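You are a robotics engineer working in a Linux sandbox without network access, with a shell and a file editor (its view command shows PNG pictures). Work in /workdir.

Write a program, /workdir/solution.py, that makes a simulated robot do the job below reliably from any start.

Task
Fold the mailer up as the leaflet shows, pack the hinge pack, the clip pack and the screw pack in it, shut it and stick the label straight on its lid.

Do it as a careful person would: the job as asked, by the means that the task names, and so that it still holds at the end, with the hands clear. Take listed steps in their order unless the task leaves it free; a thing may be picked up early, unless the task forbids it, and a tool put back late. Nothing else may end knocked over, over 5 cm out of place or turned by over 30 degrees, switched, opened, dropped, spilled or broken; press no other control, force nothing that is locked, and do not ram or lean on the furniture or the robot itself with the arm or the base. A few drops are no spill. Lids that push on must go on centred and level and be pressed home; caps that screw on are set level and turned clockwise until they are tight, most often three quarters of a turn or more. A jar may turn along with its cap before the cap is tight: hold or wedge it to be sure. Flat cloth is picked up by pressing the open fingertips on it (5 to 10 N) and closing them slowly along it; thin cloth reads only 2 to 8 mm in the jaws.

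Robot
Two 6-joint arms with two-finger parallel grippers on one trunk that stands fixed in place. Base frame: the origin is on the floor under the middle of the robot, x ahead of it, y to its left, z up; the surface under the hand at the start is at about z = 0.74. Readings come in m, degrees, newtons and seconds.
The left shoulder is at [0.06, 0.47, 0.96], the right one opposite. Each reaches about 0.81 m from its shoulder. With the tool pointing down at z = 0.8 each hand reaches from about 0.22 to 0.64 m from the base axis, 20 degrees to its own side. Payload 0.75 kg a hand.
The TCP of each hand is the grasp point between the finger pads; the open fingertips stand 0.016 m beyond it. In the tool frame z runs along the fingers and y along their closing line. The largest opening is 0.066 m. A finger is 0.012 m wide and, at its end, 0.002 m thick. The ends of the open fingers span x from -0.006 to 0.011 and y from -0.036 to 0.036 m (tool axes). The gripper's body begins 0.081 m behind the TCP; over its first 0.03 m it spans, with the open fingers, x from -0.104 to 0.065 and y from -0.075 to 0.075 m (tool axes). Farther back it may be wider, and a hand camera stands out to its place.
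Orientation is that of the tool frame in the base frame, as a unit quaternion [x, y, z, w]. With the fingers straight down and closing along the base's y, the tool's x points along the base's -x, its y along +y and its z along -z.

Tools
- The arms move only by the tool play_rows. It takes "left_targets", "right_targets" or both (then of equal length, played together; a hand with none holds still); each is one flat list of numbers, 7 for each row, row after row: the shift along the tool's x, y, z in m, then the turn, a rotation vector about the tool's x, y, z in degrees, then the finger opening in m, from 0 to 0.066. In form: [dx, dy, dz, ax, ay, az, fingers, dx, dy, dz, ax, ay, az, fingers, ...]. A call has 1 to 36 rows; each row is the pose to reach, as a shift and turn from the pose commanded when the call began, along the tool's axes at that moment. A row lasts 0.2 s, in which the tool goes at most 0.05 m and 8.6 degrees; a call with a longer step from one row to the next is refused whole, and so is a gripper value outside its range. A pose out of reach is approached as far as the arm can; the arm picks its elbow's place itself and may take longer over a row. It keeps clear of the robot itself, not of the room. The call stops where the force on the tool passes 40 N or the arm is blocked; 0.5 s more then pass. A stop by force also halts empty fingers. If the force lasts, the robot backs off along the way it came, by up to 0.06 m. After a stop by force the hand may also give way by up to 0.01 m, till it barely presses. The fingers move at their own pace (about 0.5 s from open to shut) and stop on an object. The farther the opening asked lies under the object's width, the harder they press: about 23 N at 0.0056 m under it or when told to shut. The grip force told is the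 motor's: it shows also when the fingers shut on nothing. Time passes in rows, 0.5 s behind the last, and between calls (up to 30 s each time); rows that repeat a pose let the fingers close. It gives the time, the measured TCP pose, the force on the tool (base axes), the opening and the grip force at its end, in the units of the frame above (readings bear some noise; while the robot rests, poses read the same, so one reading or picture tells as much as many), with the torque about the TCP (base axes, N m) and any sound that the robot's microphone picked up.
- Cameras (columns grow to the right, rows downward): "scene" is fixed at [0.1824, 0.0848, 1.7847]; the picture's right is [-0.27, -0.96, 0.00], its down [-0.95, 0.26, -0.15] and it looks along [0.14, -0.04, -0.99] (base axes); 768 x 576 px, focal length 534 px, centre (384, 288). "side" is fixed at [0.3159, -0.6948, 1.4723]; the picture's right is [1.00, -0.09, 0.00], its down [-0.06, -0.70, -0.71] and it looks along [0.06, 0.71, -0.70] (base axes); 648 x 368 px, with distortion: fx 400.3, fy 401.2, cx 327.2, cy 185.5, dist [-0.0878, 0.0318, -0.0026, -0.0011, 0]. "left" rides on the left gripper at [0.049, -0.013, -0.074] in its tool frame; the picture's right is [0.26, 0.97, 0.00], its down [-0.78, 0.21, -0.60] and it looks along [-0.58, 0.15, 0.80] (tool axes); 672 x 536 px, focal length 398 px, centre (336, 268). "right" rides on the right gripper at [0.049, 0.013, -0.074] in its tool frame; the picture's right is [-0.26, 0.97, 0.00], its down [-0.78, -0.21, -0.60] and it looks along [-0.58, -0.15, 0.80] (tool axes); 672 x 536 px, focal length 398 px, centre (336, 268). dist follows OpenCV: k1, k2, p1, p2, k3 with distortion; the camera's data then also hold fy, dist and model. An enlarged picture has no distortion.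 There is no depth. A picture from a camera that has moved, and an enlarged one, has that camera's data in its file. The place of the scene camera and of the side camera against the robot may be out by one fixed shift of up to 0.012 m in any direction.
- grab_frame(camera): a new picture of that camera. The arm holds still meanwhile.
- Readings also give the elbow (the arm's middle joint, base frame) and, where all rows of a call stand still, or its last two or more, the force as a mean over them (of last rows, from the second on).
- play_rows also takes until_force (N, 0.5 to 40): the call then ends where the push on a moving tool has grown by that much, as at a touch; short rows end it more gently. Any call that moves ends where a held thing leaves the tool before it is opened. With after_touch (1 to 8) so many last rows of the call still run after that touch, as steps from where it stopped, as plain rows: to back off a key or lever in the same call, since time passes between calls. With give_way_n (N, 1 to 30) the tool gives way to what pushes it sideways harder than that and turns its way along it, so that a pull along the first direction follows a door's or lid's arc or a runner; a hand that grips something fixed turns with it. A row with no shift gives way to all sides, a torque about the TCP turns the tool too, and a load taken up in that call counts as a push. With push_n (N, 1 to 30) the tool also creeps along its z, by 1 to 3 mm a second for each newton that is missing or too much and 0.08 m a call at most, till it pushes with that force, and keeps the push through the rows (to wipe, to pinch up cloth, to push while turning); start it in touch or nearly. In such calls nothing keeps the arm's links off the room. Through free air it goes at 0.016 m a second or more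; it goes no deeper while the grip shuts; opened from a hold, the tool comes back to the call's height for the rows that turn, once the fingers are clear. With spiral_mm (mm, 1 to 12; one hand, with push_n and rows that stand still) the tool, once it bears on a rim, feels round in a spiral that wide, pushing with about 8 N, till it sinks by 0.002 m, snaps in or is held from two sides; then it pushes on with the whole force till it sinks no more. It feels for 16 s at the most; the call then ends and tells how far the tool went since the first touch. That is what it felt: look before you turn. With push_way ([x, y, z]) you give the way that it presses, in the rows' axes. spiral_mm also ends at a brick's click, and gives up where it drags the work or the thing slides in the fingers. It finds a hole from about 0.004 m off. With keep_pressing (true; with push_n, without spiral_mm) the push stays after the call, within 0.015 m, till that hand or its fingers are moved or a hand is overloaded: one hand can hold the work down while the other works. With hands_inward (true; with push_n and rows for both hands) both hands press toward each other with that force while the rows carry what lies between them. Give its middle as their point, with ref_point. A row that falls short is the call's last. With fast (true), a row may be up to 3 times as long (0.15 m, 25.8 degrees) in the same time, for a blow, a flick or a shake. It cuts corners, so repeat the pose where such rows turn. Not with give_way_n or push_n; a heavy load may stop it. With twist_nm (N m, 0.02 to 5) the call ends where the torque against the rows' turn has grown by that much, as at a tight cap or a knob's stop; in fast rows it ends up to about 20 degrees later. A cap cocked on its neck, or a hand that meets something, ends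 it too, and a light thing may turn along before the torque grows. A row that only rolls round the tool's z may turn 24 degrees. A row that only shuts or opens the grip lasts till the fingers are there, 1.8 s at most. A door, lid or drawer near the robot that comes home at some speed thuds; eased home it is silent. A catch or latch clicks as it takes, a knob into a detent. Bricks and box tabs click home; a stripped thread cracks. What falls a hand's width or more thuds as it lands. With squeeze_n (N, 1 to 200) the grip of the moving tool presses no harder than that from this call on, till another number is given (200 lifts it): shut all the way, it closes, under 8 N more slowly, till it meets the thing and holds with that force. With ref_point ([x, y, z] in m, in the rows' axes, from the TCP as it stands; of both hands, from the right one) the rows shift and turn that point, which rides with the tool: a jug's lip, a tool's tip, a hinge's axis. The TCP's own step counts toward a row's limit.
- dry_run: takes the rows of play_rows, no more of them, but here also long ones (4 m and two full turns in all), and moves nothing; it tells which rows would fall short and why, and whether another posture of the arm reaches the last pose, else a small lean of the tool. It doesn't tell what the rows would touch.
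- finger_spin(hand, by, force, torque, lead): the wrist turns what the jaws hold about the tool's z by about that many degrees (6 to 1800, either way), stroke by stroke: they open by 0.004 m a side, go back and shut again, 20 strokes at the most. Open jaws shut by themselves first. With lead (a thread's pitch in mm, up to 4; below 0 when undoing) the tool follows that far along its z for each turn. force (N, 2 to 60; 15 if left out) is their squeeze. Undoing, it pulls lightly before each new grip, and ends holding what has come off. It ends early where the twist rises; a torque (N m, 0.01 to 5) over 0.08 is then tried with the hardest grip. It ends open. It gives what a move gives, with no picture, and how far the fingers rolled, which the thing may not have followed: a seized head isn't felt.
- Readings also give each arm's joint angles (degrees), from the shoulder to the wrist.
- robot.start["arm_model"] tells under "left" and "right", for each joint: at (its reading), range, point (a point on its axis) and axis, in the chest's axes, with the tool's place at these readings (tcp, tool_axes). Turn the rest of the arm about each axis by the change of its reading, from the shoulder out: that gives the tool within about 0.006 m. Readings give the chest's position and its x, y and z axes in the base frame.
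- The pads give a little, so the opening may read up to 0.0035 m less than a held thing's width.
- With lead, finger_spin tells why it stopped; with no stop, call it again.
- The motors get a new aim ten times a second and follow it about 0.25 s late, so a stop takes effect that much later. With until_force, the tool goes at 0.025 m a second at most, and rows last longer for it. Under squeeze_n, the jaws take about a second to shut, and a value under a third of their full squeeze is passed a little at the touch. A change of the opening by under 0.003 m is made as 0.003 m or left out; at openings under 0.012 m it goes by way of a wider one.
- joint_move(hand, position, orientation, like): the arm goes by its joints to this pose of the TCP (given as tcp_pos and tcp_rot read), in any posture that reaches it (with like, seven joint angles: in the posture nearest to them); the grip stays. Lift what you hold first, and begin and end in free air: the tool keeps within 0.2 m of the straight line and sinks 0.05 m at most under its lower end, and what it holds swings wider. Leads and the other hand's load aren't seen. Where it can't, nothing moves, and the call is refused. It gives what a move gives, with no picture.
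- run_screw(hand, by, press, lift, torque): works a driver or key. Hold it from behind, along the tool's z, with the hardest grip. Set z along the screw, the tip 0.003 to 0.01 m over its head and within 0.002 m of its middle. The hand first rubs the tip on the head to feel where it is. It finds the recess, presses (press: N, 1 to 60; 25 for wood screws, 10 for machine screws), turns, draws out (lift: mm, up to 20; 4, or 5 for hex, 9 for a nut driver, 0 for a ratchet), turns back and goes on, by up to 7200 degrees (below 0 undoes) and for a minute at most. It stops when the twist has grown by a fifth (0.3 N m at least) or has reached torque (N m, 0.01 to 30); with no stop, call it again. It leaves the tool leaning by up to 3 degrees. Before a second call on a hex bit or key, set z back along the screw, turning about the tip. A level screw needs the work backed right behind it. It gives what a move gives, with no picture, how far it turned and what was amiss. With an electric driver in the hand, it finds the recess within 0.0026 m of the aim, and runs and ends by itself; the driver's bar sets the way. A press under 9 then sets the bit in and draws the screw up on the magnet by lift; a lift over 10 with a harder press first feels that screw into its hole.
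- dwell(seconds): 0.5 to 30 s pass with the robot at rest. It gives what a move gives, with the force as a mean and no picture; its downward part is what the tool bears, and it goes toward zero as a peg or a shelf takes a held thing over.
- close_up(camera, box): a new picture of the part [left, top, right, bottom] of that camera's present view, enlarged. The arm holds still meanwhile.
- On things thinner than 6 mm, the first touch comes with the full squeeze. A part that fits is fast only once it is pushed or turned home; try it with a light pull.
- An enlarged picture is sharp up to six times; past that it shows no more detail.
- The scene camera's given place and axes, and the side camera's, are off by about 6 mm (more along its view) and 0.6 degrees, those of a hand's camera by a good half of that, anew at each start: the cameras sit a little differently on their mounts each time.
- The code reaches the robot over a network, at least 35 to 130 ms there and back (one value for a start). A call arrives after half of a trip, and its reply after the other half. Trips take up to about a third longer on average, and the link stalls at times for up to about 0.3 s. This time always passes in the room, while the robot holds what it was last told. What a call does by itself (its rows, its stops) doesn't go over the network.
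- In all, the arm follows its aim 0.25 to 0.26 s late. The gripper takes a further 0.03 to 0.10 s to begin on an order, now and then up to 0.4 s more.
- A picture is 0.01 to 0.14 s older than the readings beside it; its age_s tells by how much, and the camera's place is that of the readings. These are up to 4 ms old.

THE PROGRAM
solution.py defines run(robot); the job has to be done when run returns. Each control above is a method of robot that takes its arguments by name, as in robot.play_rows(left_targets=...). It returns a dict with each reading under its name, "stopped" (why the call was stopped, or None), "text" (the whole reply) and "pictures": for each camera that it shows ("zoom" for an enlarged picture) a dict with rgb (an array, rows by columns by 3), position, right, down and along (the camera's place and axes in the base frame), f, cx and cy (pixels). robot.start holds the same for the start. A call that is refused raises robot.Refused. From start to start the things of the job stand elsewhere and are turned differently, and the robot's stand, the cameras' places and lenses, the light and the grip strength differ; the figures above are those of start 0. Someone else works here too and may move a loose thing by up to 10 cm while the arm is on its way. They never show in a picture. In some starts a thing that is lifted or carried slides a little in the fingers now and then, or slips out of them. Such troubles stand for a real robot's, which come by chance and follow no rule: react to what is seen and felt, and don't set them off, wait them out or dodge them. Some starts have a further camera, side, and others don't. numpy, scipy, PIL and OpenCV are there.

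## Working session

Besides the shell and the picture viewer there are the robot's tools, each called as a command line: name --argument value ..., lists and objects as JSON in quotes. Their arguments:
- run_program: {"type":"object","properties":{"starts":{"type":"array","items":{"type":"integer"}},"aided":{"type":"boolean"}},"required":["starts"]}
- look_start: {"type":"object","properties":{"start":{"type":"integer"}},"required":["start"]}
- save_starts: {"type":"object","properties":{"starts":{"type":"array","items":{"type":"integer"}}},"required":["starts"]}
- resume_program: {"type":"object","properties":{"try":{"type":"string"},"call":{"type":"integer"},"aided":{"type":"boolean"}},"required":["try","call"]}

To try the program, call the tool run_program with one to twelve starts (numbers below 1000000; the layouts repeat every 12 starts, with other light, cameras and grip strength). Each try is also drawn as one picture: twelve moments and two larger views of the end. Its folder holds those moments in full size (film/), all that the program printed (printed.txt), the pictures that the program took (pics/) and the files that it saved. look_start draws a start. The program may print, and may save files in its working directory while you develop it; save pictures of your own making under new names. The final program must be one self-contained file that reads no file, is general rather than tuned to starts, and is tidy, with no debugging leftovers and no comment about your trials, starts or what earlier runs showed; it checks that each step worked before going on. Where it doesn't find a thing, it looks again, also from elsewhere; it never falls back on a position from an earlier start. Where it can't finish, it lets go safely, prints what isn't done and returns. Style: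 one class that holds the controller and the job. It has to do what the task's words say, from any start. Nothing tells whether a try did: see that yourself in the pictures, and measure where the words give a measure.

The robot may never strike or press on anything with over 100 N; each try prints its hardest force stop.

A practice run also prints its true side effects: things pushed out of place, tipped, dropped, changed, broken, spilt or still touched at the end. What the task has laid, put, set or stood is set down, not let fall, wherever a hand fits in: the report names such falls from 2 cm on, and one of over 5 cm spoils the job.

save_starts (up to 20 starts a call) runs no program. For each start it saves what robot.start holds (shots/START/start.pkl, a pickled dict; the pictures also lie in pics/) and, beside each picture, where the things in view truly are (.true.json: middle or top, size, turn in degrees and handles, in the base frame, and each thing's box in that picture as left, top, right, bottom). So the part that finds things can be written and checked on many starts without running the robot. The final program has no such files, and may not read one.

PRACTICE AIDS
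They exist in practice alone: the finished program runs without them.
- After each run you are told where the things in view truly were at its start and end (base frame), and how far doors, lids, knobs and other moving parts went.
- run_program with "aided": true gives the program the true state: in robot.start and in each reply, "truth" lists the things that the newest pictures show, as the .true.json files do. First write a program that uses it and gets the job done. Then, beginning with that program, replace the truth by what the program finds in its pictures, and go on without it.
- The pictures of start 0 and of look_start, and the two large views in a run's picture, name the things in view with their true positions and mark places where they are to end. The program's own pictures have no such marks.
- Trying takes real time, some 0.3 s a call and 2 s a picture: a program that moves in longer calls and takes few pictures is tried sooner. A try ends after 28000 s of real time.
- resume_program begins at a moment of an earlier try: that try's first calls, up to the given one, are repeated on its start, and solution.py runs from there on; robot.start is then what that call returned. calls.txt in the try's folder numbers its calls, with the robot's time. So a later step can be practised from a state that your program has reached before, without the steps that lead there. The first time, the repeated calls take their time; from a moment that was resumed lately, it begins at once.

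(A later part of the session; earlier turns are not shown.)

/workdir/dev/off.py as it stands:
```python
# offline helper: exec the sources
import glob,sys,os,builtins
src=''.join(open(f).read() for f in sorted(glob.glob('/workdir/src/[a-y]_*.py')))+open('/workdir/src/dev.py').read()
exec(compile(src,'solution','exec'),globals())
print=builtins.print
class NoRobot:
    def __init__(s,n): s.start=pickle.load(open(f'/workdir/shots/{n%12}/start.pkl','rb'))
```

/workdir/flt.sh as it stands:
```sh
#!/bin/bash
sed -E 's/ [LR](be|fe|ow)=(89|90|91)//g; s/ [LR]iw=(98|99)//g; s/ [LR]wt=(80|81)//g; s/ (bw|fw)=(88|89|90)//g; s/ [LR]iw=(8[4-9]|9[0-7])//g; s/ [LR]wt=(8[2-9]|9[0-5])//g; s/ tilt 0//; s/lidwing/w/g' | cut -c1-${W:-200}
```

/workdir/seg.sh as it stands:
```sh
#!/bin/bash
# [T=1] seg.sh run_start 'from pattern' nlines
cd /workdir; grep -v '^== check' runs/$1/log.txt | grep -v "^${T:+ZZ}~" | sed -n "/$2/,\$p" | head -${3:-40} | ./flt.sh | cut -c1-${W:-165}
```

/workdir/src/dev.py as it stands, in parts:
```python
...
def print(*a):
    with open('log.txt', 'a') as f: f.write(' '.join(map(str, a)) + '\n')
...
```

View /workdir/tmp/a.png

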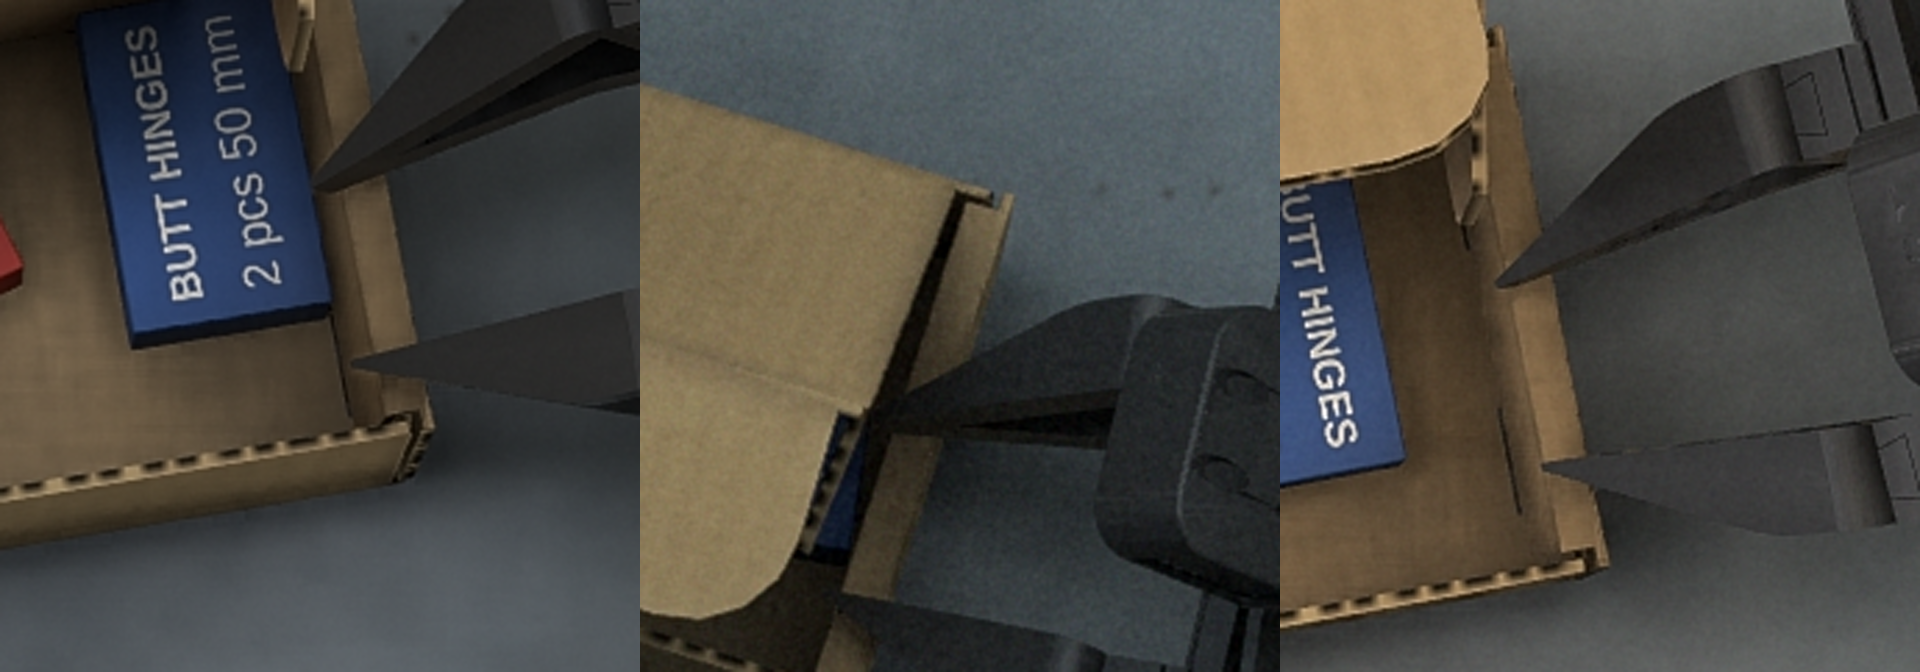

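```bash
cd /workdir && T=1 W=260 ./seg.sh 094_start7 '===== shutting the lid 0' 16; sed -n '708,713p' runs/094_start7/calls.txt | cut -c1-300; echo; T=1 W=200 ./seg.sh 094_start8 '===== the left ears 0' 110 | grep -v '^~.*op=66$' | tail -95
```

```text
===== shutting the lid 0 701 1139.5
~ 703 t=1146.3 r p=[ 91.9 -14.9  68.2] e=[ 0.9 -0.9 -0.8] F=[0. 0. 0.] op=36
~ 704 t=1147.1 r p=[ 90.7 -14.2  69.3] e=[-0.3 -0.2  0.3] F=[0. 0. 0.] op=36
~ 705 t=1148.9 r p=[ 86.7 -18.4  63. ] e=[-4.3 -4.4  2. ] F=[ -1.3   0.  -16. ] op=36
  #71 held box [ 3. -6.  1.] 0  lid=-1 Rw=93 tuckflap=52
~ 710 t=1152.8 l p=[  8.6  29.6 147.6] e=[ 1.6 -3.  -1. ] F=[0. 0. 0.] op=66 | r p=[ 86.7 -18.5  63. ] e=[-4.3 -4.5  2. ] F=[ -1.3   0.  -16. ] op=36
STOP 711 stopped in row 19 (left hand): the force on the tool passed its limit at 44 N (the readings are from after the stop); the commanded pose is now the measured one
~ 711 t=1158.2 l p=[  9.3 -53.5 107.2] e=[0. 0. 0.] F=[0. 0. 0.] op=66 | r p=[ 86.3 -18.2  63. ] e=[0. 0. 0.] F=[0. 0. 0.] op=36
Trouble with shutting the lid: stopped in row 19 (left hand): the force on the tool passed its limit at 44 N (the readings are from after the stop); the commanded pose is now the measured one
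~ 712 t=1160.8 l p=[-11.6 -58.6 177.2] e=[-3.2 -2.2 -2.5] F=[0. 0. 0.] op=66
~ 713 t=1163.4 r p=[138.8 -13.9 113.6] e=[-4.   2.5  8.4] F=[0. 0. 0.] op=46
  #72 look box [ 1. -5.  2.] 0  Lw=91 lid=28 Rw=94 tuckflap=52
     fit 0.826 [371.3  37.9] -86.2 front=80 back=101 lid=67(28)
  #73 look box [ 1. -3.  2.] 0  bw=91 Lw=91 lid=28 tuckflap=52
     fit 0.758 [369.3  38. ] -86.3 front=83(90) back=98(91) lid=20(28)
===== shutting the lid 1 722 1172.8
708 1149.2 s grab_frame
709 1151.5 s play_rows
710 1152.8 s play_rows
711 1158.2 s play_rows
712 1160.8 s play_rows
713 1163.4 s play_rows

held t=444.6 l p=[-64.3 -29.7  27.5] err=[ 1.1  0.4 -0. ] rot=[ 0.1 -0.1 -0.3] op=0.0
  #13  box [-5. -6.  2.] 0  fw=81 Lbe=-11 Lfe=143 Rbe=-11 Rfe=-30
~ 288 t=447.6 l p=[-106.6  -17.5   28.5] e=[ 1.2 -0.2  1.5] F=[0. 0. 0.] op=0 | r p=[ 80.1 -14.    1.6] e=[ 0.1 -0.  -1.4] F=[ -0.   0. -18.] op=0
~ 289 t=449.0 l p=[-159.7  -26.1   72.9] e=[0.6 1.1 0.6] F=[0. 0. 0.] op=0 | r p=[ 80.1 -14.    1.6] e=[ 0.1 -0.  -1.4] F=[ -0.   0. -18.] op=0
~ 291 t=454.0 l p=[-117.5   96.8   26.5] e=[0.7 0.3 0. ] F=[0. 0. 0.] op=0 | r p=[ 80.2 -14.    1.6] e=[ 0.2 -0.  -1.4] F=[ -0.   0. -18.] op=0
~ 292 t=459.7 l p=[-67.2  33.5  29.4] e=[-1.8  0.9 -0.2] F=[ 0.5  0.8 -0. ] op=0 | r p=[ 80.1 -14.    1.6] e=[ 0.1 -0.  -1.4] F=[ -0.4  -0.6 -18. ] op=0
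held t=469.3 l p=[-65.9  34.2  29.9] err=[-0.5  1.6  0.3] rot=[-0.1  0.   0.4] op=0.0
  #14  box [-5. -6.  2.] 0  bw=74 fw=81 Lbe=144 Lfe=84 Lw=12 Rfe=-30
~ 296 t=472.2 l p=[-107.8   18.8   30.5] e=[ 0.  -0.9  0.3] F=[0. 0. 0.] op=0 | r p=[ 80.2 -14.1   1.6] e=[ 0.2 -0.1 -1.4] F=[ -0.   0. -18.] op=0
~ 297 t=473.7 l p=[-162.    17.8   75.4] e=[-0.   1.2  0.9] F=[0. 0. 0.] op=0 | r p=[ 80.2 -14.1   1.6] e=[ 0.2 -0.1 -1.4] F=[ -0.   0. -18.] op=0
~ 299 t=481.1 l p=[-71.3  50.5  71.3] e=[-1.3  2.1  1.9] F=[ 0.  -0.8 -0.1] op=0 | r p=[ 79.8 -14.3   1.6] e=[-0.2 -0.3 -1.4] F=[ -0.    0.7 -18. ] op=0
nudged t=481.1 l p=[-71.3  50.5  71.3] err=[-1.3  2.1  1.9] rot=[0.3 0.2 0.3] op=0.0
  #15  box [-5. -8.  2.] 2  bw=92 fw=81 Lbe=85 Lw=12 lid=1 Rbe=-11 Rfe=-30
~ 302 t=482.9 l p=[-70.7  85.5  61.5] e=[-0.7 -0.2 -0.2] F=[0. 0. 0.] op=0 | r p=[ 79.8 -14.4   1.6] e=[-0.2 -0.4 -1.4] F=[ -0.   0. -18.] op=0
~ 303 t=484.1 l p=[-119.1  111.6   89.3] e=[-1.4  1.6  0.3] F=[0. 0. 0.] op=0 | r p=[ 79.8 -14.4   1.6] e=[-0.2 -0.4 -1.4] F=[ -0.   0. -18.] op=0
~ 305 t=494.7 l p=[-73.  -60.3  46.9] e=[ 3.  -8.3 -0.8] F=[ 0.   0.3 -0. ] op=0 | r p=[ 80.1 -14.1   1.6] e=[ 0.1 -0.1 -1.4] F=[ -0.   -0.2 -18. ] op=0
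nudged t=494.7 l p=[-73.  -60.3  46.9] err=[ 3.  -8.3 -0.8] rot=[-0.2  0.4 -0.6] op=0.0
  #16  box [-5. -6.  2.] 0  bw=87 fw=92 Lbe=85 Lfe=84 Rbe=-11 Rfe=-30
~ 308 t=496.4 l p=[-75.3 -75.5  43.2] e=[0.7 1.3 1.5] F=[0. 0. 0.] op=0 | r p=[ 80.1 -14.1   1.6] e=[ 0.1 -0.1 -1.4] F=[ -0.   0. -18.] op=0
~ 309 t=497.6 l p=[-76.2 -92.6  99.4] e=[-0.2 -0.3 -0.3] F=[0. 0. 0.] op=0 | r p=[ 80.1 -14.1   1.6] e=[ 0.1 -0.1 -1.4] F=[ -0.   0. -18.] op=0
~ 310 t=501.1 r p=[ 78.5 -14.4  85.2] e=[-1.5 -0.4  0.2] F=[0. 0. 0.] op=10
  #17 look box [-5. -5.  2.] 1  Lw=12 Rbe=-11 Rfe=-30
     fit 0.884 [382.  -16.1] -89.5 front=93 back=86 frontEL=87 backEL=87
===== the left side wall 0 313 503.6
~ 315 t=513.3 r p=[ 79.2 -15.7  10.2] e=[-0.8 -1.7 -0.8] F=[0. 0. 0.] op=0
~ 316 t=514.1 r p=[ 81.6 -13.3  11.3] e=[1.6 0.7 0.3] F=[0. 0. 0.] op=0
~ 317 t=515.0 r p=[ 80.6 -12.1  12.3] e=[0.6 1.9 1.3] F=[0. 0. 0.] op=0
~ 318 t=515.8 r p=[ 80.1 -16.4  10. ] e=[ 0.1 -2.4 -1. ] F=[0. 0. 0.] op=0
~ 319 t=516.6 r p=[ 80.6 -14.1   9.6] e=[ 0.6 -0.1 -1.4] F=[0. 0. 0.] op=0
~ 320 t=518.5 r p=[ 79.5 -12.8   1.3] e=[-0.5  1.2 -1.7] F=[  0.   0. -18.] op=0
  #18 held box [-5. -5.  2.] 1  bw=86 fw=92 Lfe=84 lid=1 Rbe=-11 Rfe=-30
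~ 325 t=522.4 l p=[-189.5   -9.3   10.6] e=[-0.5 -1.3 -0. ] F=[0. 0. 0.] op=66 | r p=[ 79.5 -12.8   1.3] e=[-0.5  1.2 -1.7] F=[  0.   0. -18.] op=0
~ 326 t=523.2 l p=[-190.1   -9.8    9.9] e=[-1.1 -1.8 -0.7] F=[0. 0. 0.] op=66 | r p=[ 79.5 -12.8   1.3] e=[-0.5  1.2 -1.7] F=[  0.   0. -18.] op=0
~ 327 t=524.1 l p=[-189.6   -6.7   10.5] e=[-0.6  1.3 -0.1] F=[0. 0. 0.] op=66 | r p=[ 79.5 -12.8   1.3] e=[-0.5  1.2 -1.7] F=[  0.   0. -18.] op=0
~ 328 t=524.9 l p=[-188.7   -7.4   10.7] e=[0.3 0.6 0.1] F=[0. 0. 0.] op=66 | r p=[ 79.5 -12.8   1.3] e=[-0.5  1.2 -1.7] F=[  0.   0. -18.] op=0
~ 329 t=526.3 l p=[-188.9   -8.     5. ] e=[-0.9  0.   0.4] F=[ 0.  0. -4.] op=66 | r p=[ 79.5 -12.8   1.3] e=[-0.5  1.2 -1.7] F=[  0.   0. -18.] op=0
~ 330 t=527.9 l p=[-179.    -9.5    4.9] e=[ 1.1 -1.5 -0.1] F=[ 3.   0.  -1.5] op=66 | r p=[ 79.6 -13.    1.3] e=[-0.4  1.  -1.7] F=[ -2.4  -0.  -18. ] op=0
~ 331 t=528.9 l p=[-178.9   -9.4    4.9] e=[ 1.2 -1.4 -0.1] F=[ 3.  0. -5.] op=66 | r p=[ 79.6 -12.9   1.3] e=[-0.4  1.1 -1.7] F=[ -2.4  -0.  -18. ] op=0
~ 332 t=530.0 l p=[-178.9   -9.1    5.1] e=[ 1.1 -1.1  0. ] F=[4. 0. 0.] op=66 | r p=[ 79.6 -13.    1.3] e=[-0.4  1.  -1.7] F=[ -3.2  -0.  -18. ] op=0
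~ 333 t=534.4 l p=[-161.4   -9.1   46.6] e=[ 0.2 -1.1 -0.2] F=[ 2.4  0.  -0.8] op=66 | r p=[ 79.6 -12.9   1.3] e=[-0.4  1.1 -1.7] F=[ -1.9  -0.  -18. ] op=0
crank 4.0 0.4 1.1 [ 0.19 -1.11 -0.16]
~ 334 t=535.7 l p=[-187.6   -6.8   47.1] e=[1.4 1.2 0.4] F=[0. 0. 0.] op=66 | r p=[ 79.7 -12.9   1.3] e=[-0.3  1.1 -1.7] F=[ -0.   0. -18.] op=0
  #19 cranked box [-5. -5.  2.] 1  fw=92 Lfe=84 Liw=11 Lwt=-1 Rbe=-11 Rfe=-30
~ 337 t=537.5 l p=[-184.7  -16.9   10.3] e=[0.8 0.6 0.6] F=[0. 0. 0.] op=66 | r p=[ 79.7 -12.9   1.3] e=[-0.3  1.1 -1.7] F=[ -0.   0. -18.] op=0
~ 338 t=544.1 l p=[-39.1 -17.6  59.6] e=[ 1.1 -0.   1.2] F=[ 0.3  0.  -1.7] op=36 | r p=[ 81.2 -12.8   1.5] e=[ 1.2  1.2 -1.5] F=[ -0.2   0.  -18. ] op=0
  #20 raised box [-3. -4.  2.] 1  Lwt=22 Rbe=-11 Rfe=-30
~ 342 t=552.5 l p=[-105.9  -17.8  123.9] e=[ 1.3 -0.2  0.2] F=[0. 0. 0.] op=36 | r p=[ 81.1 -12.8   1.5] e=[ 1.1  1.2 -1.5] F=[ -0.   0. -18.] op=0
~ 343 t=555.9 r p=[ 80.4 -12.   85.6] e=[0.4 2.  0.6] F=[0. 0. 0.] op=10
  #21 look box [-5. -5.  2.] 1  Liw=51 Lw=12 Lwt=10 Rbe=-11 Rfe=-30
     fit 0.914 [384.4 -20.2] -90.1 front=90 back=85 outerL=47 topL=41(10) innerL=25(51)
===== the left inner wall 0 346 558.4
~ 348 t=565.3 r p=[ 80.6 -16.5  10. ] e=[ 0.6 -2.5 -1. ] F=[0. 0. 0.] op=0
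~ 349 t=566.2 r p=[ 81.2 -11.4  11.1] e=[1.2 2.6 0.1] F=[0. 0. 0.] op=0
~ 350 t=567.0 r p=[ 80.1 -13.2  11.3] e=[0.1 0.8 0.3] F=[0. 0. 0.] op=0
~ 351 t=567.8 r p=[ 80.4 -14.2  11.2] e=[ 0.4 -0.2  0.2] F=[0. 0. 0.] op=0
~ 352 t=569.7 r p=[ 80.8 -16.4   1.7] e=[ 0.8 -2.4 -1.3] F=[  0.   0. -18.] op=0
  #22 held box [-5. -5.  2.] 1  bw=85 Lfe=86 lid=1 Rbe=-11 Rfe=-30
~ 357 t=576.2 l p=[-71.5  50.3  72. ] e=[-1.5  1.8  2.6] F=[ 0.  -0.8 -0.1] op=0 | r p=[ 80.7 -16.8   1.7] e=[ 0.7 -2.8 -1.3] F=[  0.    0.7 -18. ] op=0
nudged t=576.2 l p=[-71.5  50.3  72. ] err=[-1.5  1.8  2.6] rot=[ 0.2 -0.   0.2] op=0.0
  #23  box [-6. -7.  2.] 2  Lbe=88 Liw=51 Lw=-1 Lwt=10 lid=1 Rbe=-11 Rfe=-30
~ 360 t=577.9 l p=[-69.4  85.3  61.5] e=[ 0.6 -0.4 -0.3] F=[0. 0. 0.] op=0 | r p=[ 80.7 -16.8   1.8] e=[ 0.7 -2.8 -1.2] F=[  0.   0. -18.] op=0
~ 361 t=579.1 l p=[-120.5  112.9   89.9] e=[-2.9  2.9  0.8] F=[0. 0. 0.] op=0 | r p=[ 80.7 -16.8   1.7] e=[ 0.7 -2.8 -1.3] F=[  0.   0. -18.] op=0
tip [-115.35    0.     97.1 ]
~ 363 t=589.1 l p=[-82.3 -19.   48.7] e=[ 1.5 -2.2 -0.2] F=[ 2.5  0.  -4. ] op=30 | r p=[ 81.4 -17.1   1.6] e=[ 1.4 -3.1 -1.4] F=[ -2.   0. -18.] op=0
  #24 rolled box [-5. -7.  2.] 2  Lbe=93 Lfe=94 Lwt=21 Rbe=-11 Rfe=-30
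~ 366 t=592.6 l p=[-83.9 -19.4  11.3] e=[ 1.1 -2.4 -0.4] F=[0. 0. 0.] op=28 | r p=[ 81.4 -17.1   1.6] e=[ 1.4 -3.1 -1.4] F=[  0.   0. -18.] op=0
  #25 down box [-5. -7.  2.] 2  Liw=136 Lwt=20 Rbe=-11 Rfe=-30
STOP 369 stopped in row 2 (left hand): the held thing left the tool; the commanded pose is now the measured one
~ 370 t=595.6 l p=[-87.7 -17.5  12.4] e=[ 0.8 -0.5  0.6] F=[0. 0. 0.] op=21 | r p=[ 81.6 -17.3   1.6] e=[ 1.6 -3.3 -1.4] F=[  0.   0. -18.] op=0
~ 370 t=595.6 l p=[-87.7 -17.5  12.4] e=[ 0.8 -0.5  0.6] F=[0. 0. 0.] op=21 | r p=[ 81.6 -17.3   1.6] e=[ 1.6 -3.3 -1.4] F=[  0.   0. -18.] op=0
STOP 371 stopped in row 2 (left hand): the held thing left the tool; the commanded pose is now the measured one
STOP 372 stopped in row 1 (left hand): the held thing left the tool; the commanded pose is now the measured one
~ 373 t=599.5 l p=[-90.1 -17.4  12.6] e=[ 0.9 -0.4  0.7] F=[0. 0. 0.] op=16 | r p=[ 81.3 -17.4   1.7] e=[ 1.3 -3.4 -1.3] F=[  0.   0. -18.] op=0
~ 373 t=599.5 l p=[-90.1 -17.4  12.6] e=[ 0.9 -0.4  0.7] F=[0. 0. 0.] op=16 | r p=[ 81.3 -17.4   1.7] e=[ 1.3 -3.4 -1.3] F=[  0.   0. -18.] op=0
~ 373 t=599.5 l p=[-90.1 -17.4  12.6] e=[ 0.9 -0.4  0.7] F=[0. 0. 0.] op=16 | r p=[ 81.3 -17.4   1.7] e=[ 1.3 -3.4 -1.3] F=[  0.   0. -18.] op=0
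STOP 374 stopped in row 2 (left hand): the held thing left the tool; the commanded pose is now the measured one
~ 375 t=601.9 l p=[-91.6 -17.2  12.3] e=[ 1.4 -0.2  0.4] F=[0. 0. 0.] op=13 | r p=[ 81.4 -17.4   1.6] e=[ 1.4 -3.4 -1.4] F=[  0.   0. -18.] op=0
~ 375 t=601.9 l p=[-91.6 -17.2  12.3] e=[ 1.4 -0.2  0.4] F=[0. 0. 0.] op=13 | r p=[ 81.4 -17.4   1.6] e=[ 1.4 -3.4 -1.4] F=[  0.   0. -18.] op=0
~ 376 t=603.0 l p=[-92.6 -16.9  12.1] e=[0.9 0.1 0.2] F=[0. 0. 0.] op=10 | r p=[ 81.4 -17.4   1.6] e=[ 1.4 -3.4 -1.4] F=[  0.   0. -18.] op=0
~ 377 t=604.0 l p=[-93.3 -17.1  12. ] e=[-1.3 -0.1  0.1] F=[0. 0. 0.] op=8 | r p=[ 81.4 -17.3   1.6] e=[ 1.4 -3.3 -1.4] F=[  0.   0. -18.] op=0
  #26 pinched box [-5. -7.  2.] 1  Liw=121 Lwt=58 Rbe=-11 Rfe=-30
~ 380 t=605.3 l p=[-93.3 -17.2  12. ] e=[-1.3 -0.2  0.1] F=[0. 0. 0.] op=8 | r p=[ 81.4 -17.3   1.6] e=[ 1.4 -3.3 -1.4] F=[  0.   0. -18.] op=0
~ 381 t=607.8 l p=[-93.5 -17.   12. ] e=[-1.5  0.   0. ] F=[  0.   0. -16.] op=8 | r p=[ 81.5 -17.2   1.5] e=[ 1.5 -3.2 -1.5] F=[  0.   0. -18.] op=0
  #27 pushed box [-5. -7.  2.] 1  Liw=120 Lwt=60 Rbe=-11 Rfe=-30
~ 384 t=610.9 l p=[-93.2 -17.5  79.6] e=[-1.2 -0.5 -2.3] F=[0. 0. 0.] op=30 | r p=[ 81.5 -17.4   1.6] e=[ 1.5 -3.4 -1.4] F=[  0.   0. -18.] op=0
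~ 387 t=614.3 l p=[-93.1 -14.5  70.5] e=[-0.1 -0.5  0.5] F=[0. 0. 0.] op=0 | r p=[ 81.6 -17.5   1.6] e=[ 1.6 -3.5 -1.4] F=[  0.   0. -18.] op=0
~ 388 t=617.1 l p=[-94.1 -14.3  57.7] e=[-1.1 -0.3 -0.3] F=[  0.   0. -15.] op=0 | r p=[ 81.6 -17.4   1.6] e=[ 1.6 -3.4 -1.4] F=[  0.   0. -18.] op=0
  #28 locked box [-5. -7.  2.] 1  Lbe=85 Lfe=85 Lw=6 Low=49 Lwt=35 Rbe=-11 Rfe=-30
~ 391 t=620.3 l p=[-94.7 -12.9 117.6] e=[-1.7  1.1 -0.4] F=[0. 0. 0.] op=10 | r p=[ 81.6 -17.5   1.6] e=[ 1.6 -3.5 -1.4] F=[  0.   0. -18.] op=0
clicks 0
~ 392 t=623.5 r p=[ 74.9 -13.1  93.4] e=[-5.1  0.9  8.4] F=[0. 0. 0.] op=10
  #29 look box [-5. -5.  2.] 1  Liw=74 Lw=6 Lwt=33 Rbe=-11 Rfe=-30
     fit 0.9 [383.  -21.7] -89.3 front=89 back=85 outerL=47 topL=38(33) innerL=70(74)
===== the left inner wall 1 396 626.9
~ 398 t=633.8 r p=[ 79.8 -15.4  10.1] e=[-0.2 -1.4 -0.9] F=[0. 0. 0.] op=0
```

```bash
cd /workdir && python3 - <<'E'
import glob,re
for f in sorted(glob.glob('runs/0[89]*_start*/log.txt')):
    if f<'runs/089': continue
    side=None; out=[]
    for l in open(f):
        m=re.match(r'===== the (left|right) (side|inner) wall (\d)',l)
        if m:
            if m[2]=='side' or m[3]!='0' or not out:
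                if out: print(f[5:16],' '.join(out))
                out=[m[1][0].upper()+m[3]]
            side=m[1][0].upper(); continue
        if l.startswith('====='): 
            if out: print(f[5:16],' '.join(out))
            out=[]; side=None
        if side:
            m=re.match(r'\s+#\d+ (\w+) box',l)
            if m and m[1] not in('held','box'):
                g=lambda k:(re.search(side+k+r'=(-?\d+)',l) or [0,'.'])[1]
                out.append(f"{m[1][:4]}:{g('ow')}/{g('wt')}/{g('iw')}")
            if l.startswith('clicks'): out.append('c'+l.split()[1])
    if out: print(f[5:16],' '.join(out))
E
```

```text
089_start0/ L0 c2
089_start0/ R0 c2
089_start11 L0 c2
089_start11 R0
089_start11 R1
089_start11 R2 c2
089_start4/ L0 c2
089_start4/ R0
089_start4/ R1 c2
091_start1/ L0 c2
091_start1/ R0
091_start1/ R1 c0
091_start1/ R2 c0
091_start11 L0 c0
091_start11 L1
091_start11 L2 c2
091_start11 R0 c2
091_start2/ L0 c0
091_start2/ L1 c0
091_start2/ L2 c0
091_start3/ L0 c2
091_start3/ R0
091_start3/ R1 c2
094_start10 L0 cran:./2/10 rais:90/77/30 look:./43/15 roll:91/84/25 down:90/96/62 pinc:90/77/103 push:90/80/100 lock:90/80/99 c2 look:90/80/. look:90/80/.
094_start10 R0 cran:././10 rais:90/82/29 look:./46/15 roll:90/82/26 down:90/98/60 pinc:90/77/103 push:90/80/101 lock:90/80/99 c2 look:./80/.
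094_start6/ L0 cran:./6/3 rais:90/90/16 look:./51/6 roll:90/98/12 down:89/95/64 pinc:90/77/103 push:90/79/101 lock:90/80/99 c2 look:90/80/.
094_start6/ R0 cran:./-1/13 rais:90/72/33 look:./40/17 roll:91/77/30 down:89/98/61 pinc:90/78/103 push:90/80/100 lock:90/80/99 c2 look:./81/.
094_start7/ L0 cran:./-1/13 rais:90/77/32 look:./43/16 roll:90/84/27 down:89/98/60 pinc:90/72/108 push:90/80/100 lock:90/81/99 c2 look:./81/. look:./81/.
094_start7/ R0 cran:././11 rais:90/66/39 look:./36/20 roll:91/72/36 down:90/99/59 pinc:90/81/99 push:90/81/99 lock:90/92/88 c2 look:./92/.
094_start8/ L0 cran:./-1/11 rais:90/22/90 look:./10/51 roll:91/21/97 down:90/20/136 pinc:90/58/121 push:90/60/120 lock:49/35/87 c0 look:./33/74
094_start8/ L1 look:./33/74
094_start8/ L2 look:./33/74 look:./33/74
094_start8/ L3 look:./33/74 end:./33/74
094_start9/ L0 cran:./1/8 rais:90/79/24 look:./45/12 roll:90/89/20 down:90/98/59 pinc:90/80/101 push:90/80/100 lock:90/80/99 c2 look:./80/.
094_start9/ R0 cran:./1/11 rais:90/72/30 look:./40/14 roll:90/80/27 down:90/99/58 pinc:90/82/99 push:90/82/99 lock:90/83/96 c2 look:./83/.
```

```bash
cd /workdir && T=1 W=200 ./seg.sh 094_start8 '===== the left inner wall 1' 24 | tail -16; T=1 W=220 ./seg.sh 094_start6 '===== the label 0' 70; cat flt.sh; cat dev/reach.py | head -60
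```

```text
  #31  box [-6. -7.  2.] 2  Lbe=88 Liw=74 Lw=2 Lwt=33 Rbe=-11 Rfe=-30
~ 409 t=645.1 l p=[-70.6  85.2  60.8] e=[-0.6 -0.5 -1. ] F=[0. 0. 0.] op=0 | r p=[ 80.7 -15.4   1.6] e=[ 0.7 -1.4 -1.4] F=[  0.   0. -18.] op=0
~ 410 t=646.3 l p=[-119.   113.    90.1] e=[-1.4  3.   1.1] F=[0. 0. 0.] op=0 | r p=[ 80.8 -15.4   1.6] e=[ 0.8 -1.4 -1.4] F=[  0.   0. -18.] op=0
tip [-89.12   0.    70.98]
TEXT 412 659.4 left hand out of reach, approached as far as the arm can: row 16 (row 16: joint 6 at its end (1 is at the shoulder); short by 0.014 m and 5.0 degrees)
~ 412 t=659.4 l p=[-74.6 -15.1  48.1] e=[0. 0. 0.] F=[0. 0. 0.] op=51 | r p=[ 81.4 -15.5   1.5] e=[0. 0. 0.] F=[0. 0. 0.] op=0
Trouble with the left inner wall: a hand fell short of its way
~ 413 t=667.1 l p=[-103.9  -26.8  110.1] e=[ 8.2 -6.8 -0.9] F=[0. 0. 0.] op=61
~ 414 t=669.9 r p=[ 98.7 -33.5  60.1] e=[  4.2 -11.3 -14.8] F=[0. 0. 0.] op=10
  #32 look box [-5. -5.  2.] 1  Liw=74 Lw=6 Lwt=33 Rbe=-11 Rfe=-30
     fit 0.901 [376.7 -29.6] -89.2 front=89 back=84 outerL=52 topL=31(33) innerL=76(74)
===== the left inner wall 2 419 675.6
~ 421 t=682.4 r p=[ 15.2 -13.5  10.2] e=[ 0.2 -1.5 -0.8] F=[0. 0. 0.] op=0
~ 422 t=683.3 r p=[ 15.7 -12.1  10.3] e=[ 0.7 -0.1 -0.7] F=[0. 0. 0.] op=0
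~ 423 t=684.1 r p=[ 15.4 -11.6  10.6] e=[ 0.4  0.4 -0.4] F=[0. 0. 0.] op=0
~ 424 t=685.5 r p=[ 15.1 -11.1   1.6] e=[ 0.1  0.9 -1.4] F=[  0.   0. -12.] op=0
===== the label 0 868 1329.4
~ 870 t=1333.6 l p=[-87.8 -13.8  67.6] e=[-1.8  0.2 -1.4] F=[0. 0. 0.] op=0 | r p=[ 86.6 -14.2  69.1] e=[ 0.6 -0.2  0.1] F=[0. 0. 0.] op=0
~ 871 t=1334.4 l p=[-86.1 -13.3  69.3] e=[-0.1  0.7  0.3] F=[0. 0. 0.] op=0
~ 872 t=1335.8 l p=[-84.4 -14.2  62. ] e=[ 1.6 -0.2  1. ] F=[  0.   0. -12.] op=0 | r p=[ 85.4 -15.4  58.7] e=[-0.6 -1.4 -2.3] F=[  0.   0. -12.] op=0
~ 873 t=1336.8 l p=[-88.4 -10.4  61.1] e=[ 3.3 -7.   0.1] F=[ -1.2   2.4 -12. ] op=0 | r p=[ 77.6 -35.8  58.3] e=[ -1.3 -10.8  -2.7] F=[ -1.6  -2.3 -12. ] op=0
~ 874 t=1339.2 l p=[-90.2  -2.4  92.2] e=[1.6 1.  1.2] F=[0. 0. 0.] op=10 | r p=[ 75.2 -28.1  90.4] e=[-3.7 -3.2 -0.6] F=[0. 0. 0.] op=10
  #98 look box [ 1. -2.  2.] 0  Lw=92
     fit 0.835 [373.7  40.1] -88.8 front=88 back=93
label [ 460.92 -362.63  814.45  -56.22    0.12   -0.27] 0.9565217391304348
~ 883 t=1349.5 r p=[433.3  30.5 112. ] e=[-0.8 -1.7 -0.9] F=[0. 0. 0.] op=66
~ 884 t=1350.2 r p=[434.   32.3 112.8] e=[-0.1  0.2 -0.1] F=[0. 0. 0.] op=66
label [ 459.16 -365.59  816.36  -56.32   -0.61   -0.3 ] 1.0
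~ 886 t=1351.5 r p=[438.6  30.1  88.9] e=[ 1.1  0.7 -0.9] F=[0. 0. 0.] op=36
~ 887 t=1352.2 r p=[435.9  28.6  89.3] e=[-1.6 -0.9 -0.5] F=[0. 0. 0.] op=30
~ 888 t=1353.0 r p=[437.1  29.9  90.7] e=[-0.3  0.4  1. ] F=[0. 0. 0.] op=30
~ 889 t=1354.5 r p=[423.9  50.7  79.2] e=[ 0.9 -1.5  0.4] F=[0. 0. 0.] op=30
~ 890 t=1355.3 r p=[422.8  52.4  79. ] e=[-0.2  0.2  0.2] F=[0. 0. 0.] op=30
~ 891 t=1357.7 r p=[421.9  54.4  81.6] e=[-1.2  2.2  2.8] F=[0. 0. 0.] op=0
~ 892 t=1361.8 r p=[413.1  66.6 171.7] e=[-1.3  0.9 -0.1] F=[0. 0. 0.] op=0
~ 894 t=1366.4 r p=[ 19.4 -15.9 106.3] e=[-0.6 -1.9 -0.2] F=[0. 0. 0.] op=0
~ 895 t=1367.2 r p=[ 19.8 -14.7 104.2] e=[-0.2 -0.7 -2.3] F=[0. 0. 0.] op=0
~ 896 t=1368.0 r p=[ 20.8 -13.1 106.8] e=[0.8 0.9 0.3] F=[0. 0. 0.] op=0
~ 897 t=1368.8 r p=[ 21.6 -12.5 106. ] e=[ 1.6  1.5 -0.5] F=[0. 0. 0.] op=0
~ 898 t=1369.5 r p=[ 20.  -13.6 106.3] e=[ 0.   0.4 -0.2] F=[0. 0. 0.] op=0
  #99 look box [ 1. -1.  2.] 0  bw=91 lid=91 Rw=97 tuckflap=88
     fit 0.855 [372.5  40.1] -88.7 front=90(89) back=91(91)
aim [389.28  21.3  833.29 -88.13  35.74   0.51] 1.0 [ 1.2  -7.84 -0.  ] -0.5740008184591261
  #100  box [ 1. -1.  2.] 0  bw=91 lid=91 Rw=97 tuckflap=88
~ 904 t=1371.2 r p=[ 18.5 -20.6 108.3] e=[-2.  -0.4  1.8] F=[0. 0. 0.] op=0
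~ 905 t=1371.9 r p=[ 20.5 -21.3 106.5] e=[-0.  -1.1 -0. ] F=[0. 0. 0.] op=0
~ 906 t=1372.7 r p=[ 22.3 -20.7 104.6] e=[ 1.8 -0.5 -1.9] F=[0. 0. 0.] op=0
~ 907 t=1373.5 r p=[ 19.2 -19.6 107.9] e=[-1.3  0.6  1.4] F=[0. 0. 0.] op=0
~ 908 t=1374.3 r p=[ 19.7 -19.6 107.5] e=[-0.9  0.6  1. ] F=[0. 0. 0.] op=0
  #101 look box [ 1. -0.  2.] 0  bw=91 lid=91 Rw=97 tuckflap=88
     fit 0.97 [372.2  40. ] -88.8 front=91(89) back=91(91)
aim [381.77  19.53 834.94 -88.9   35.65   0.62] 1.0 [-0.7  -0.64 -0.  ] 0.11205853193382609
  #102  box [ 1. -0.  2.] 0  bw=91 lid=91 Rw=97 tuckflap=88
~ 914 t=1379.6 r p=[ 22.1 -29.2  62.7] e=[1.6 2.7 0.2] F=[0. 0. 0.] op=0
~ 916 t=1383.0 l p=[20.4 19.4 68.5] e=[ 0.4 -0.6  1. ] F=[0. 0. 0.] op=0
~ 917 t=1383.8 l p=[19.9 20.2 67. ] e=[-0.1  0.2 -0.5] F=[0. 0. 0.] op=0
~ 918 t=1384.9 l p=[19.3 19.5 59.4] e=[-0.7 -0.5 -0.1] F=[ 0.  0. -8.] op=0
~ 919 t=1386.9 l p=[19.1 19.6 59.2] e=[-0.9 -0.4 -0.3] F=[ 0.  0. -8.] op=0 | r p=[ 21.  -39.9  64.6] e=[0.5 2.  0.1] F=[0. 0. 0.] op=6
TEXT 920 1388.4 right hand out of reach, approached as far as the arm can: row 5 (row 5: the arm would meet the robot's body; short by 0.007 m and 0.0 degrees)
~ 920 t=1388.4 l p=[19.1 19.6 59.3] e=[-0.9 -0.4 -0.2] F=[ 0.  0. -8.] op=0 | r p=[ 21.4 -53.4  67.6] e=[0. 0. 0.] F=[0. 0. 0.] op=6
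Trouble with the label: a hand fell short of its way
TEXT 921 1390.0 right hand out of reach, approached as far as the arm can: row 4 (row 4: the arm would meet the robot's body; short by 0.017 m and 0.0 degrees)
~ 921 t=1390.0 l p=[19.1 19.6 59.3] e=[-0.9 -0.4 -0.2] F=[ 0.  0. -8.] op=0 | r p=[ 21.9 -53.5  68.4] e=[0. 0. 0.] F=[0. 0. 0.] op=16
~ 922 t=1392.5 l p=[19.1 19.6 59.3] e=[-0.9 -0.4 -0.2] F=[ 0.  0. -8.] op=0 | r p=[ 22.7 -54.3 136.2] e=[ 0.8 -0.8  2.8] F=[0. 0. 0.] op=26
~ 923 t=1395.3 l p=[-10.7  19.2 126.6] e=[-0.2 -0.8 -0.3] F=[0. 0. 0.] op=10
  #103 look box [ 0. -1.  1.] -1  Lw=92
     fit 0.847 [376.1  41.3] -89.5 front=88 back=92
labelled (array([23.72,  0.43, 56.43]), np.float64(-0.7270704597918893)) 1.0
===== pressing the label down 0 930 1403.1
~ 932 t=1407.5 l p=[20.  34.9 68.2] e=[ 0.  -1.1 -0.3] F=[0. 0. 0.] op=0
~ 933 t=1411.1 l p=[19.5 34.8 69.9] e=[-0.5 -1.2  1.4] F=[0. 0. 0.] op=0
~ 934 t=1412.2 l p=[19.3 13.7 69.5] e=[-0.7  0.7  1. ] F=[0. 0. 0.] op=0
~ 935 t=1415.8 l p=[20.  13.  69.5] e=[-0. -0.  1.] F=[0. 0. 0.] op=0
~ 936 t=1417.0 l p=[19.7 -8.8 68.6] e=[-0.3  0.2  0.1] F=[0. 0. 0.] op=0
~ 937 t=1420.5 l p=[19.3 -8.5 69. ] e=[-0.7  0.5  0.5] F=[0. 0. 0.] op=0
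~ 938 t=1421.7 l p=[ 19.9 -31.   69.6] e=[-0.1  1.   1.1] F=[0. 0. 0.] op=0
~ 939 t=1425.2 l p=[ 19.3 -32.   69.2] e=[-0.7 -0.   0.7] F=[0. 0. 0.] op=0
~ 940 t=1426.2 l p=[ 19.2 -31.5  69.9] e=[-0.8  1.5  1.4] F=[0. 0. 0.] op=44
~ 941 t=1429.8 l p=[ 18.3 -32.8  68.6] e=[-1.7  0.2  0.1] F=[0. 0. 0.] op=44
~ 942 t=1430.9 l p=[17.4 -8.6 68.5] e=[-2.6  1.4 -0. ] F=[0. 0. 0.] op=44
~ 943 t=1431.7 l p=[19.1 -9.3 68.8] e=[-0.9  0.7  0.3] F=[0. 0. 0.] op=44
~ 944 t=1435.2 l p=[20.5 -9.8 69.3] e=[0.5 0.2 0.8] F=[0. 0. 0.] op=44
~ 945 t=1436.4 l p=[19.9 14.3 68.6] e=[-0.1  0.3  0.1] F=[0. 0. 0.] op=44
~ 946 t=1440.0 l p=[19.9 15.6 68.9] e=[-0.1  1.6  0.4] F=[0. 0. 0.] op=44
~ 947 t=1441.1 l p=[19.9 36.8 67.8] e=[-0.1 -0.2 -0.7] F=[0. 0. 0.] op=44
~ 948 t=1444.7 l p=[20.1 38.2 68.8] e=[0.1 1.2 0.3] F=[0. 0. 0.] op=44
#!/bin/bash
sed -E 's/ [LR](be|fe|ow)=(89|90|91)//g; s/ [LR]iw=(98|99)//g; s/ [LR]wt=(80|81)//g; s/ (bw|fw)=(88|89|90)//g; s/ [LR]iw=(8[4-9]|9[0-7])//g; s/ [LR]wt=(8[2-9]|9[0-5])//g; s/ tilt 0//; s/lidwing/w/g' | cut -c1-${W:-200}
exec(open('/workdir/dev/off.py').read())
import copy
class K(Job):
    def __init__(s,where,yaw=-90,folds={}):
        super().__init__(NoRobot(0)); s.origin=A([*where,740.]); s.yaw=yaw; s.folds.update(folds); s.adrift=set(); s.rec=[]; s.park(*HANDS); s.rec=[]
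    def call(s,name,**a): return {'stopped':None,'text':''}
    def joints(s,h): return s.goal[h] if h in s.goal else super().joints(h)
    def opening(s,h): return s.grip[h]
    def ang(s,*a): pass
    show=ang
    def route(s,h,place,tool,grip=None,load=None):
        s.reach(h,place,tool)
        q=s.reach(h,place,tool)
        if q is None: raise Trouble('reach')
        return [(q,s.grip[h] if grip is None else grip,np.zeros(3))]
    def play(s,plans,ways=None,**o):
        for h,p in plans.items():
            for r in p: s.rec.append((h,r[0]))
            s.goal[h],s.grip[h],s.push[h]=p[-1]
W={'front':91,'back':88}
E2={**W,**{(n,m):85 for n in EARS for m in (-1,1)}}
L={**E2,**side_folds(-1,(90,90,90))}; T={**L,**side_folds(1,(90,90,90))}
def held(h,f):
    def g(j): j.hold_end(h); f(j)
    return g
STEPS={'lift':(HOME,{},lambda j:j.lift_back(0)),'front':(LEFT_WORK,{'back':46},lambda j:j.raise_front(0)),'back':(LEFT_WORK,{'back':46,'front':91},lambda j:j.crease_back(0)),
'earsL':(LEFT_WORK,W,held('right',lambda j:j.fold_ears('left',0))),'sideL':(LEFT_WORK,E2,held('right',lambda j:(j.raise_side('left',0),j.close_side('left',0)))),
'earsR':(RIGHT_WORK,{**W,**side_folds(-1,(90,90,90))},held('left',lambda j:j.fold_ears('right',0))),'sideR':(RIGHT_WORK,L,held('left',lambda j:(j.raise_side('right',0),j.close_side('right',0)))),
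'tuck':(RIGHT_WORK,T,lambda j:j.crease_tuck('left',116)),'wingL':(RIGHT_WORK,T,lambda j:j.crease_wing('left',170)),'wingR':(RIGHT_WORK,T,lambda j:j.crease_wing('right',170)),'shut':(RIGHT_WORK,T,lambda j:j.shut_lid('left',0))}
if __name__=='__main__':
  print=builtins.print
  for name,(where,folds,f) in STEPS.items():
    if sys.argv[1:] and name not in sys.argv[1:]: continue
    o=[]
    for d in [(0,0,0),(12,0,0),(-12,0,0),(0,12,0),(0,-12,0),(0,0,4),(0,0,-4),(25,0,0)]:
        j=K(where+d[:2],-90+d[2],folds); sv=sys.stdout; sys.stdout=open(os.devnull,'w')
        try: f(j); Q=A([q for h,q in j.rec]); r=f"{Q[:,2].min():3.0f}/{abs(Q[:,4]).min():2.0f}/{np.delete(np.minimum(Q-JOINT_MIN,JOINT_MAX-Q),2,1).min():2.0f}"
        except Trouble as t: r='   FAIL  '
        sys.stdout=sv; o.append(r)
    print(f'{name:6}',' '.join(o))
```

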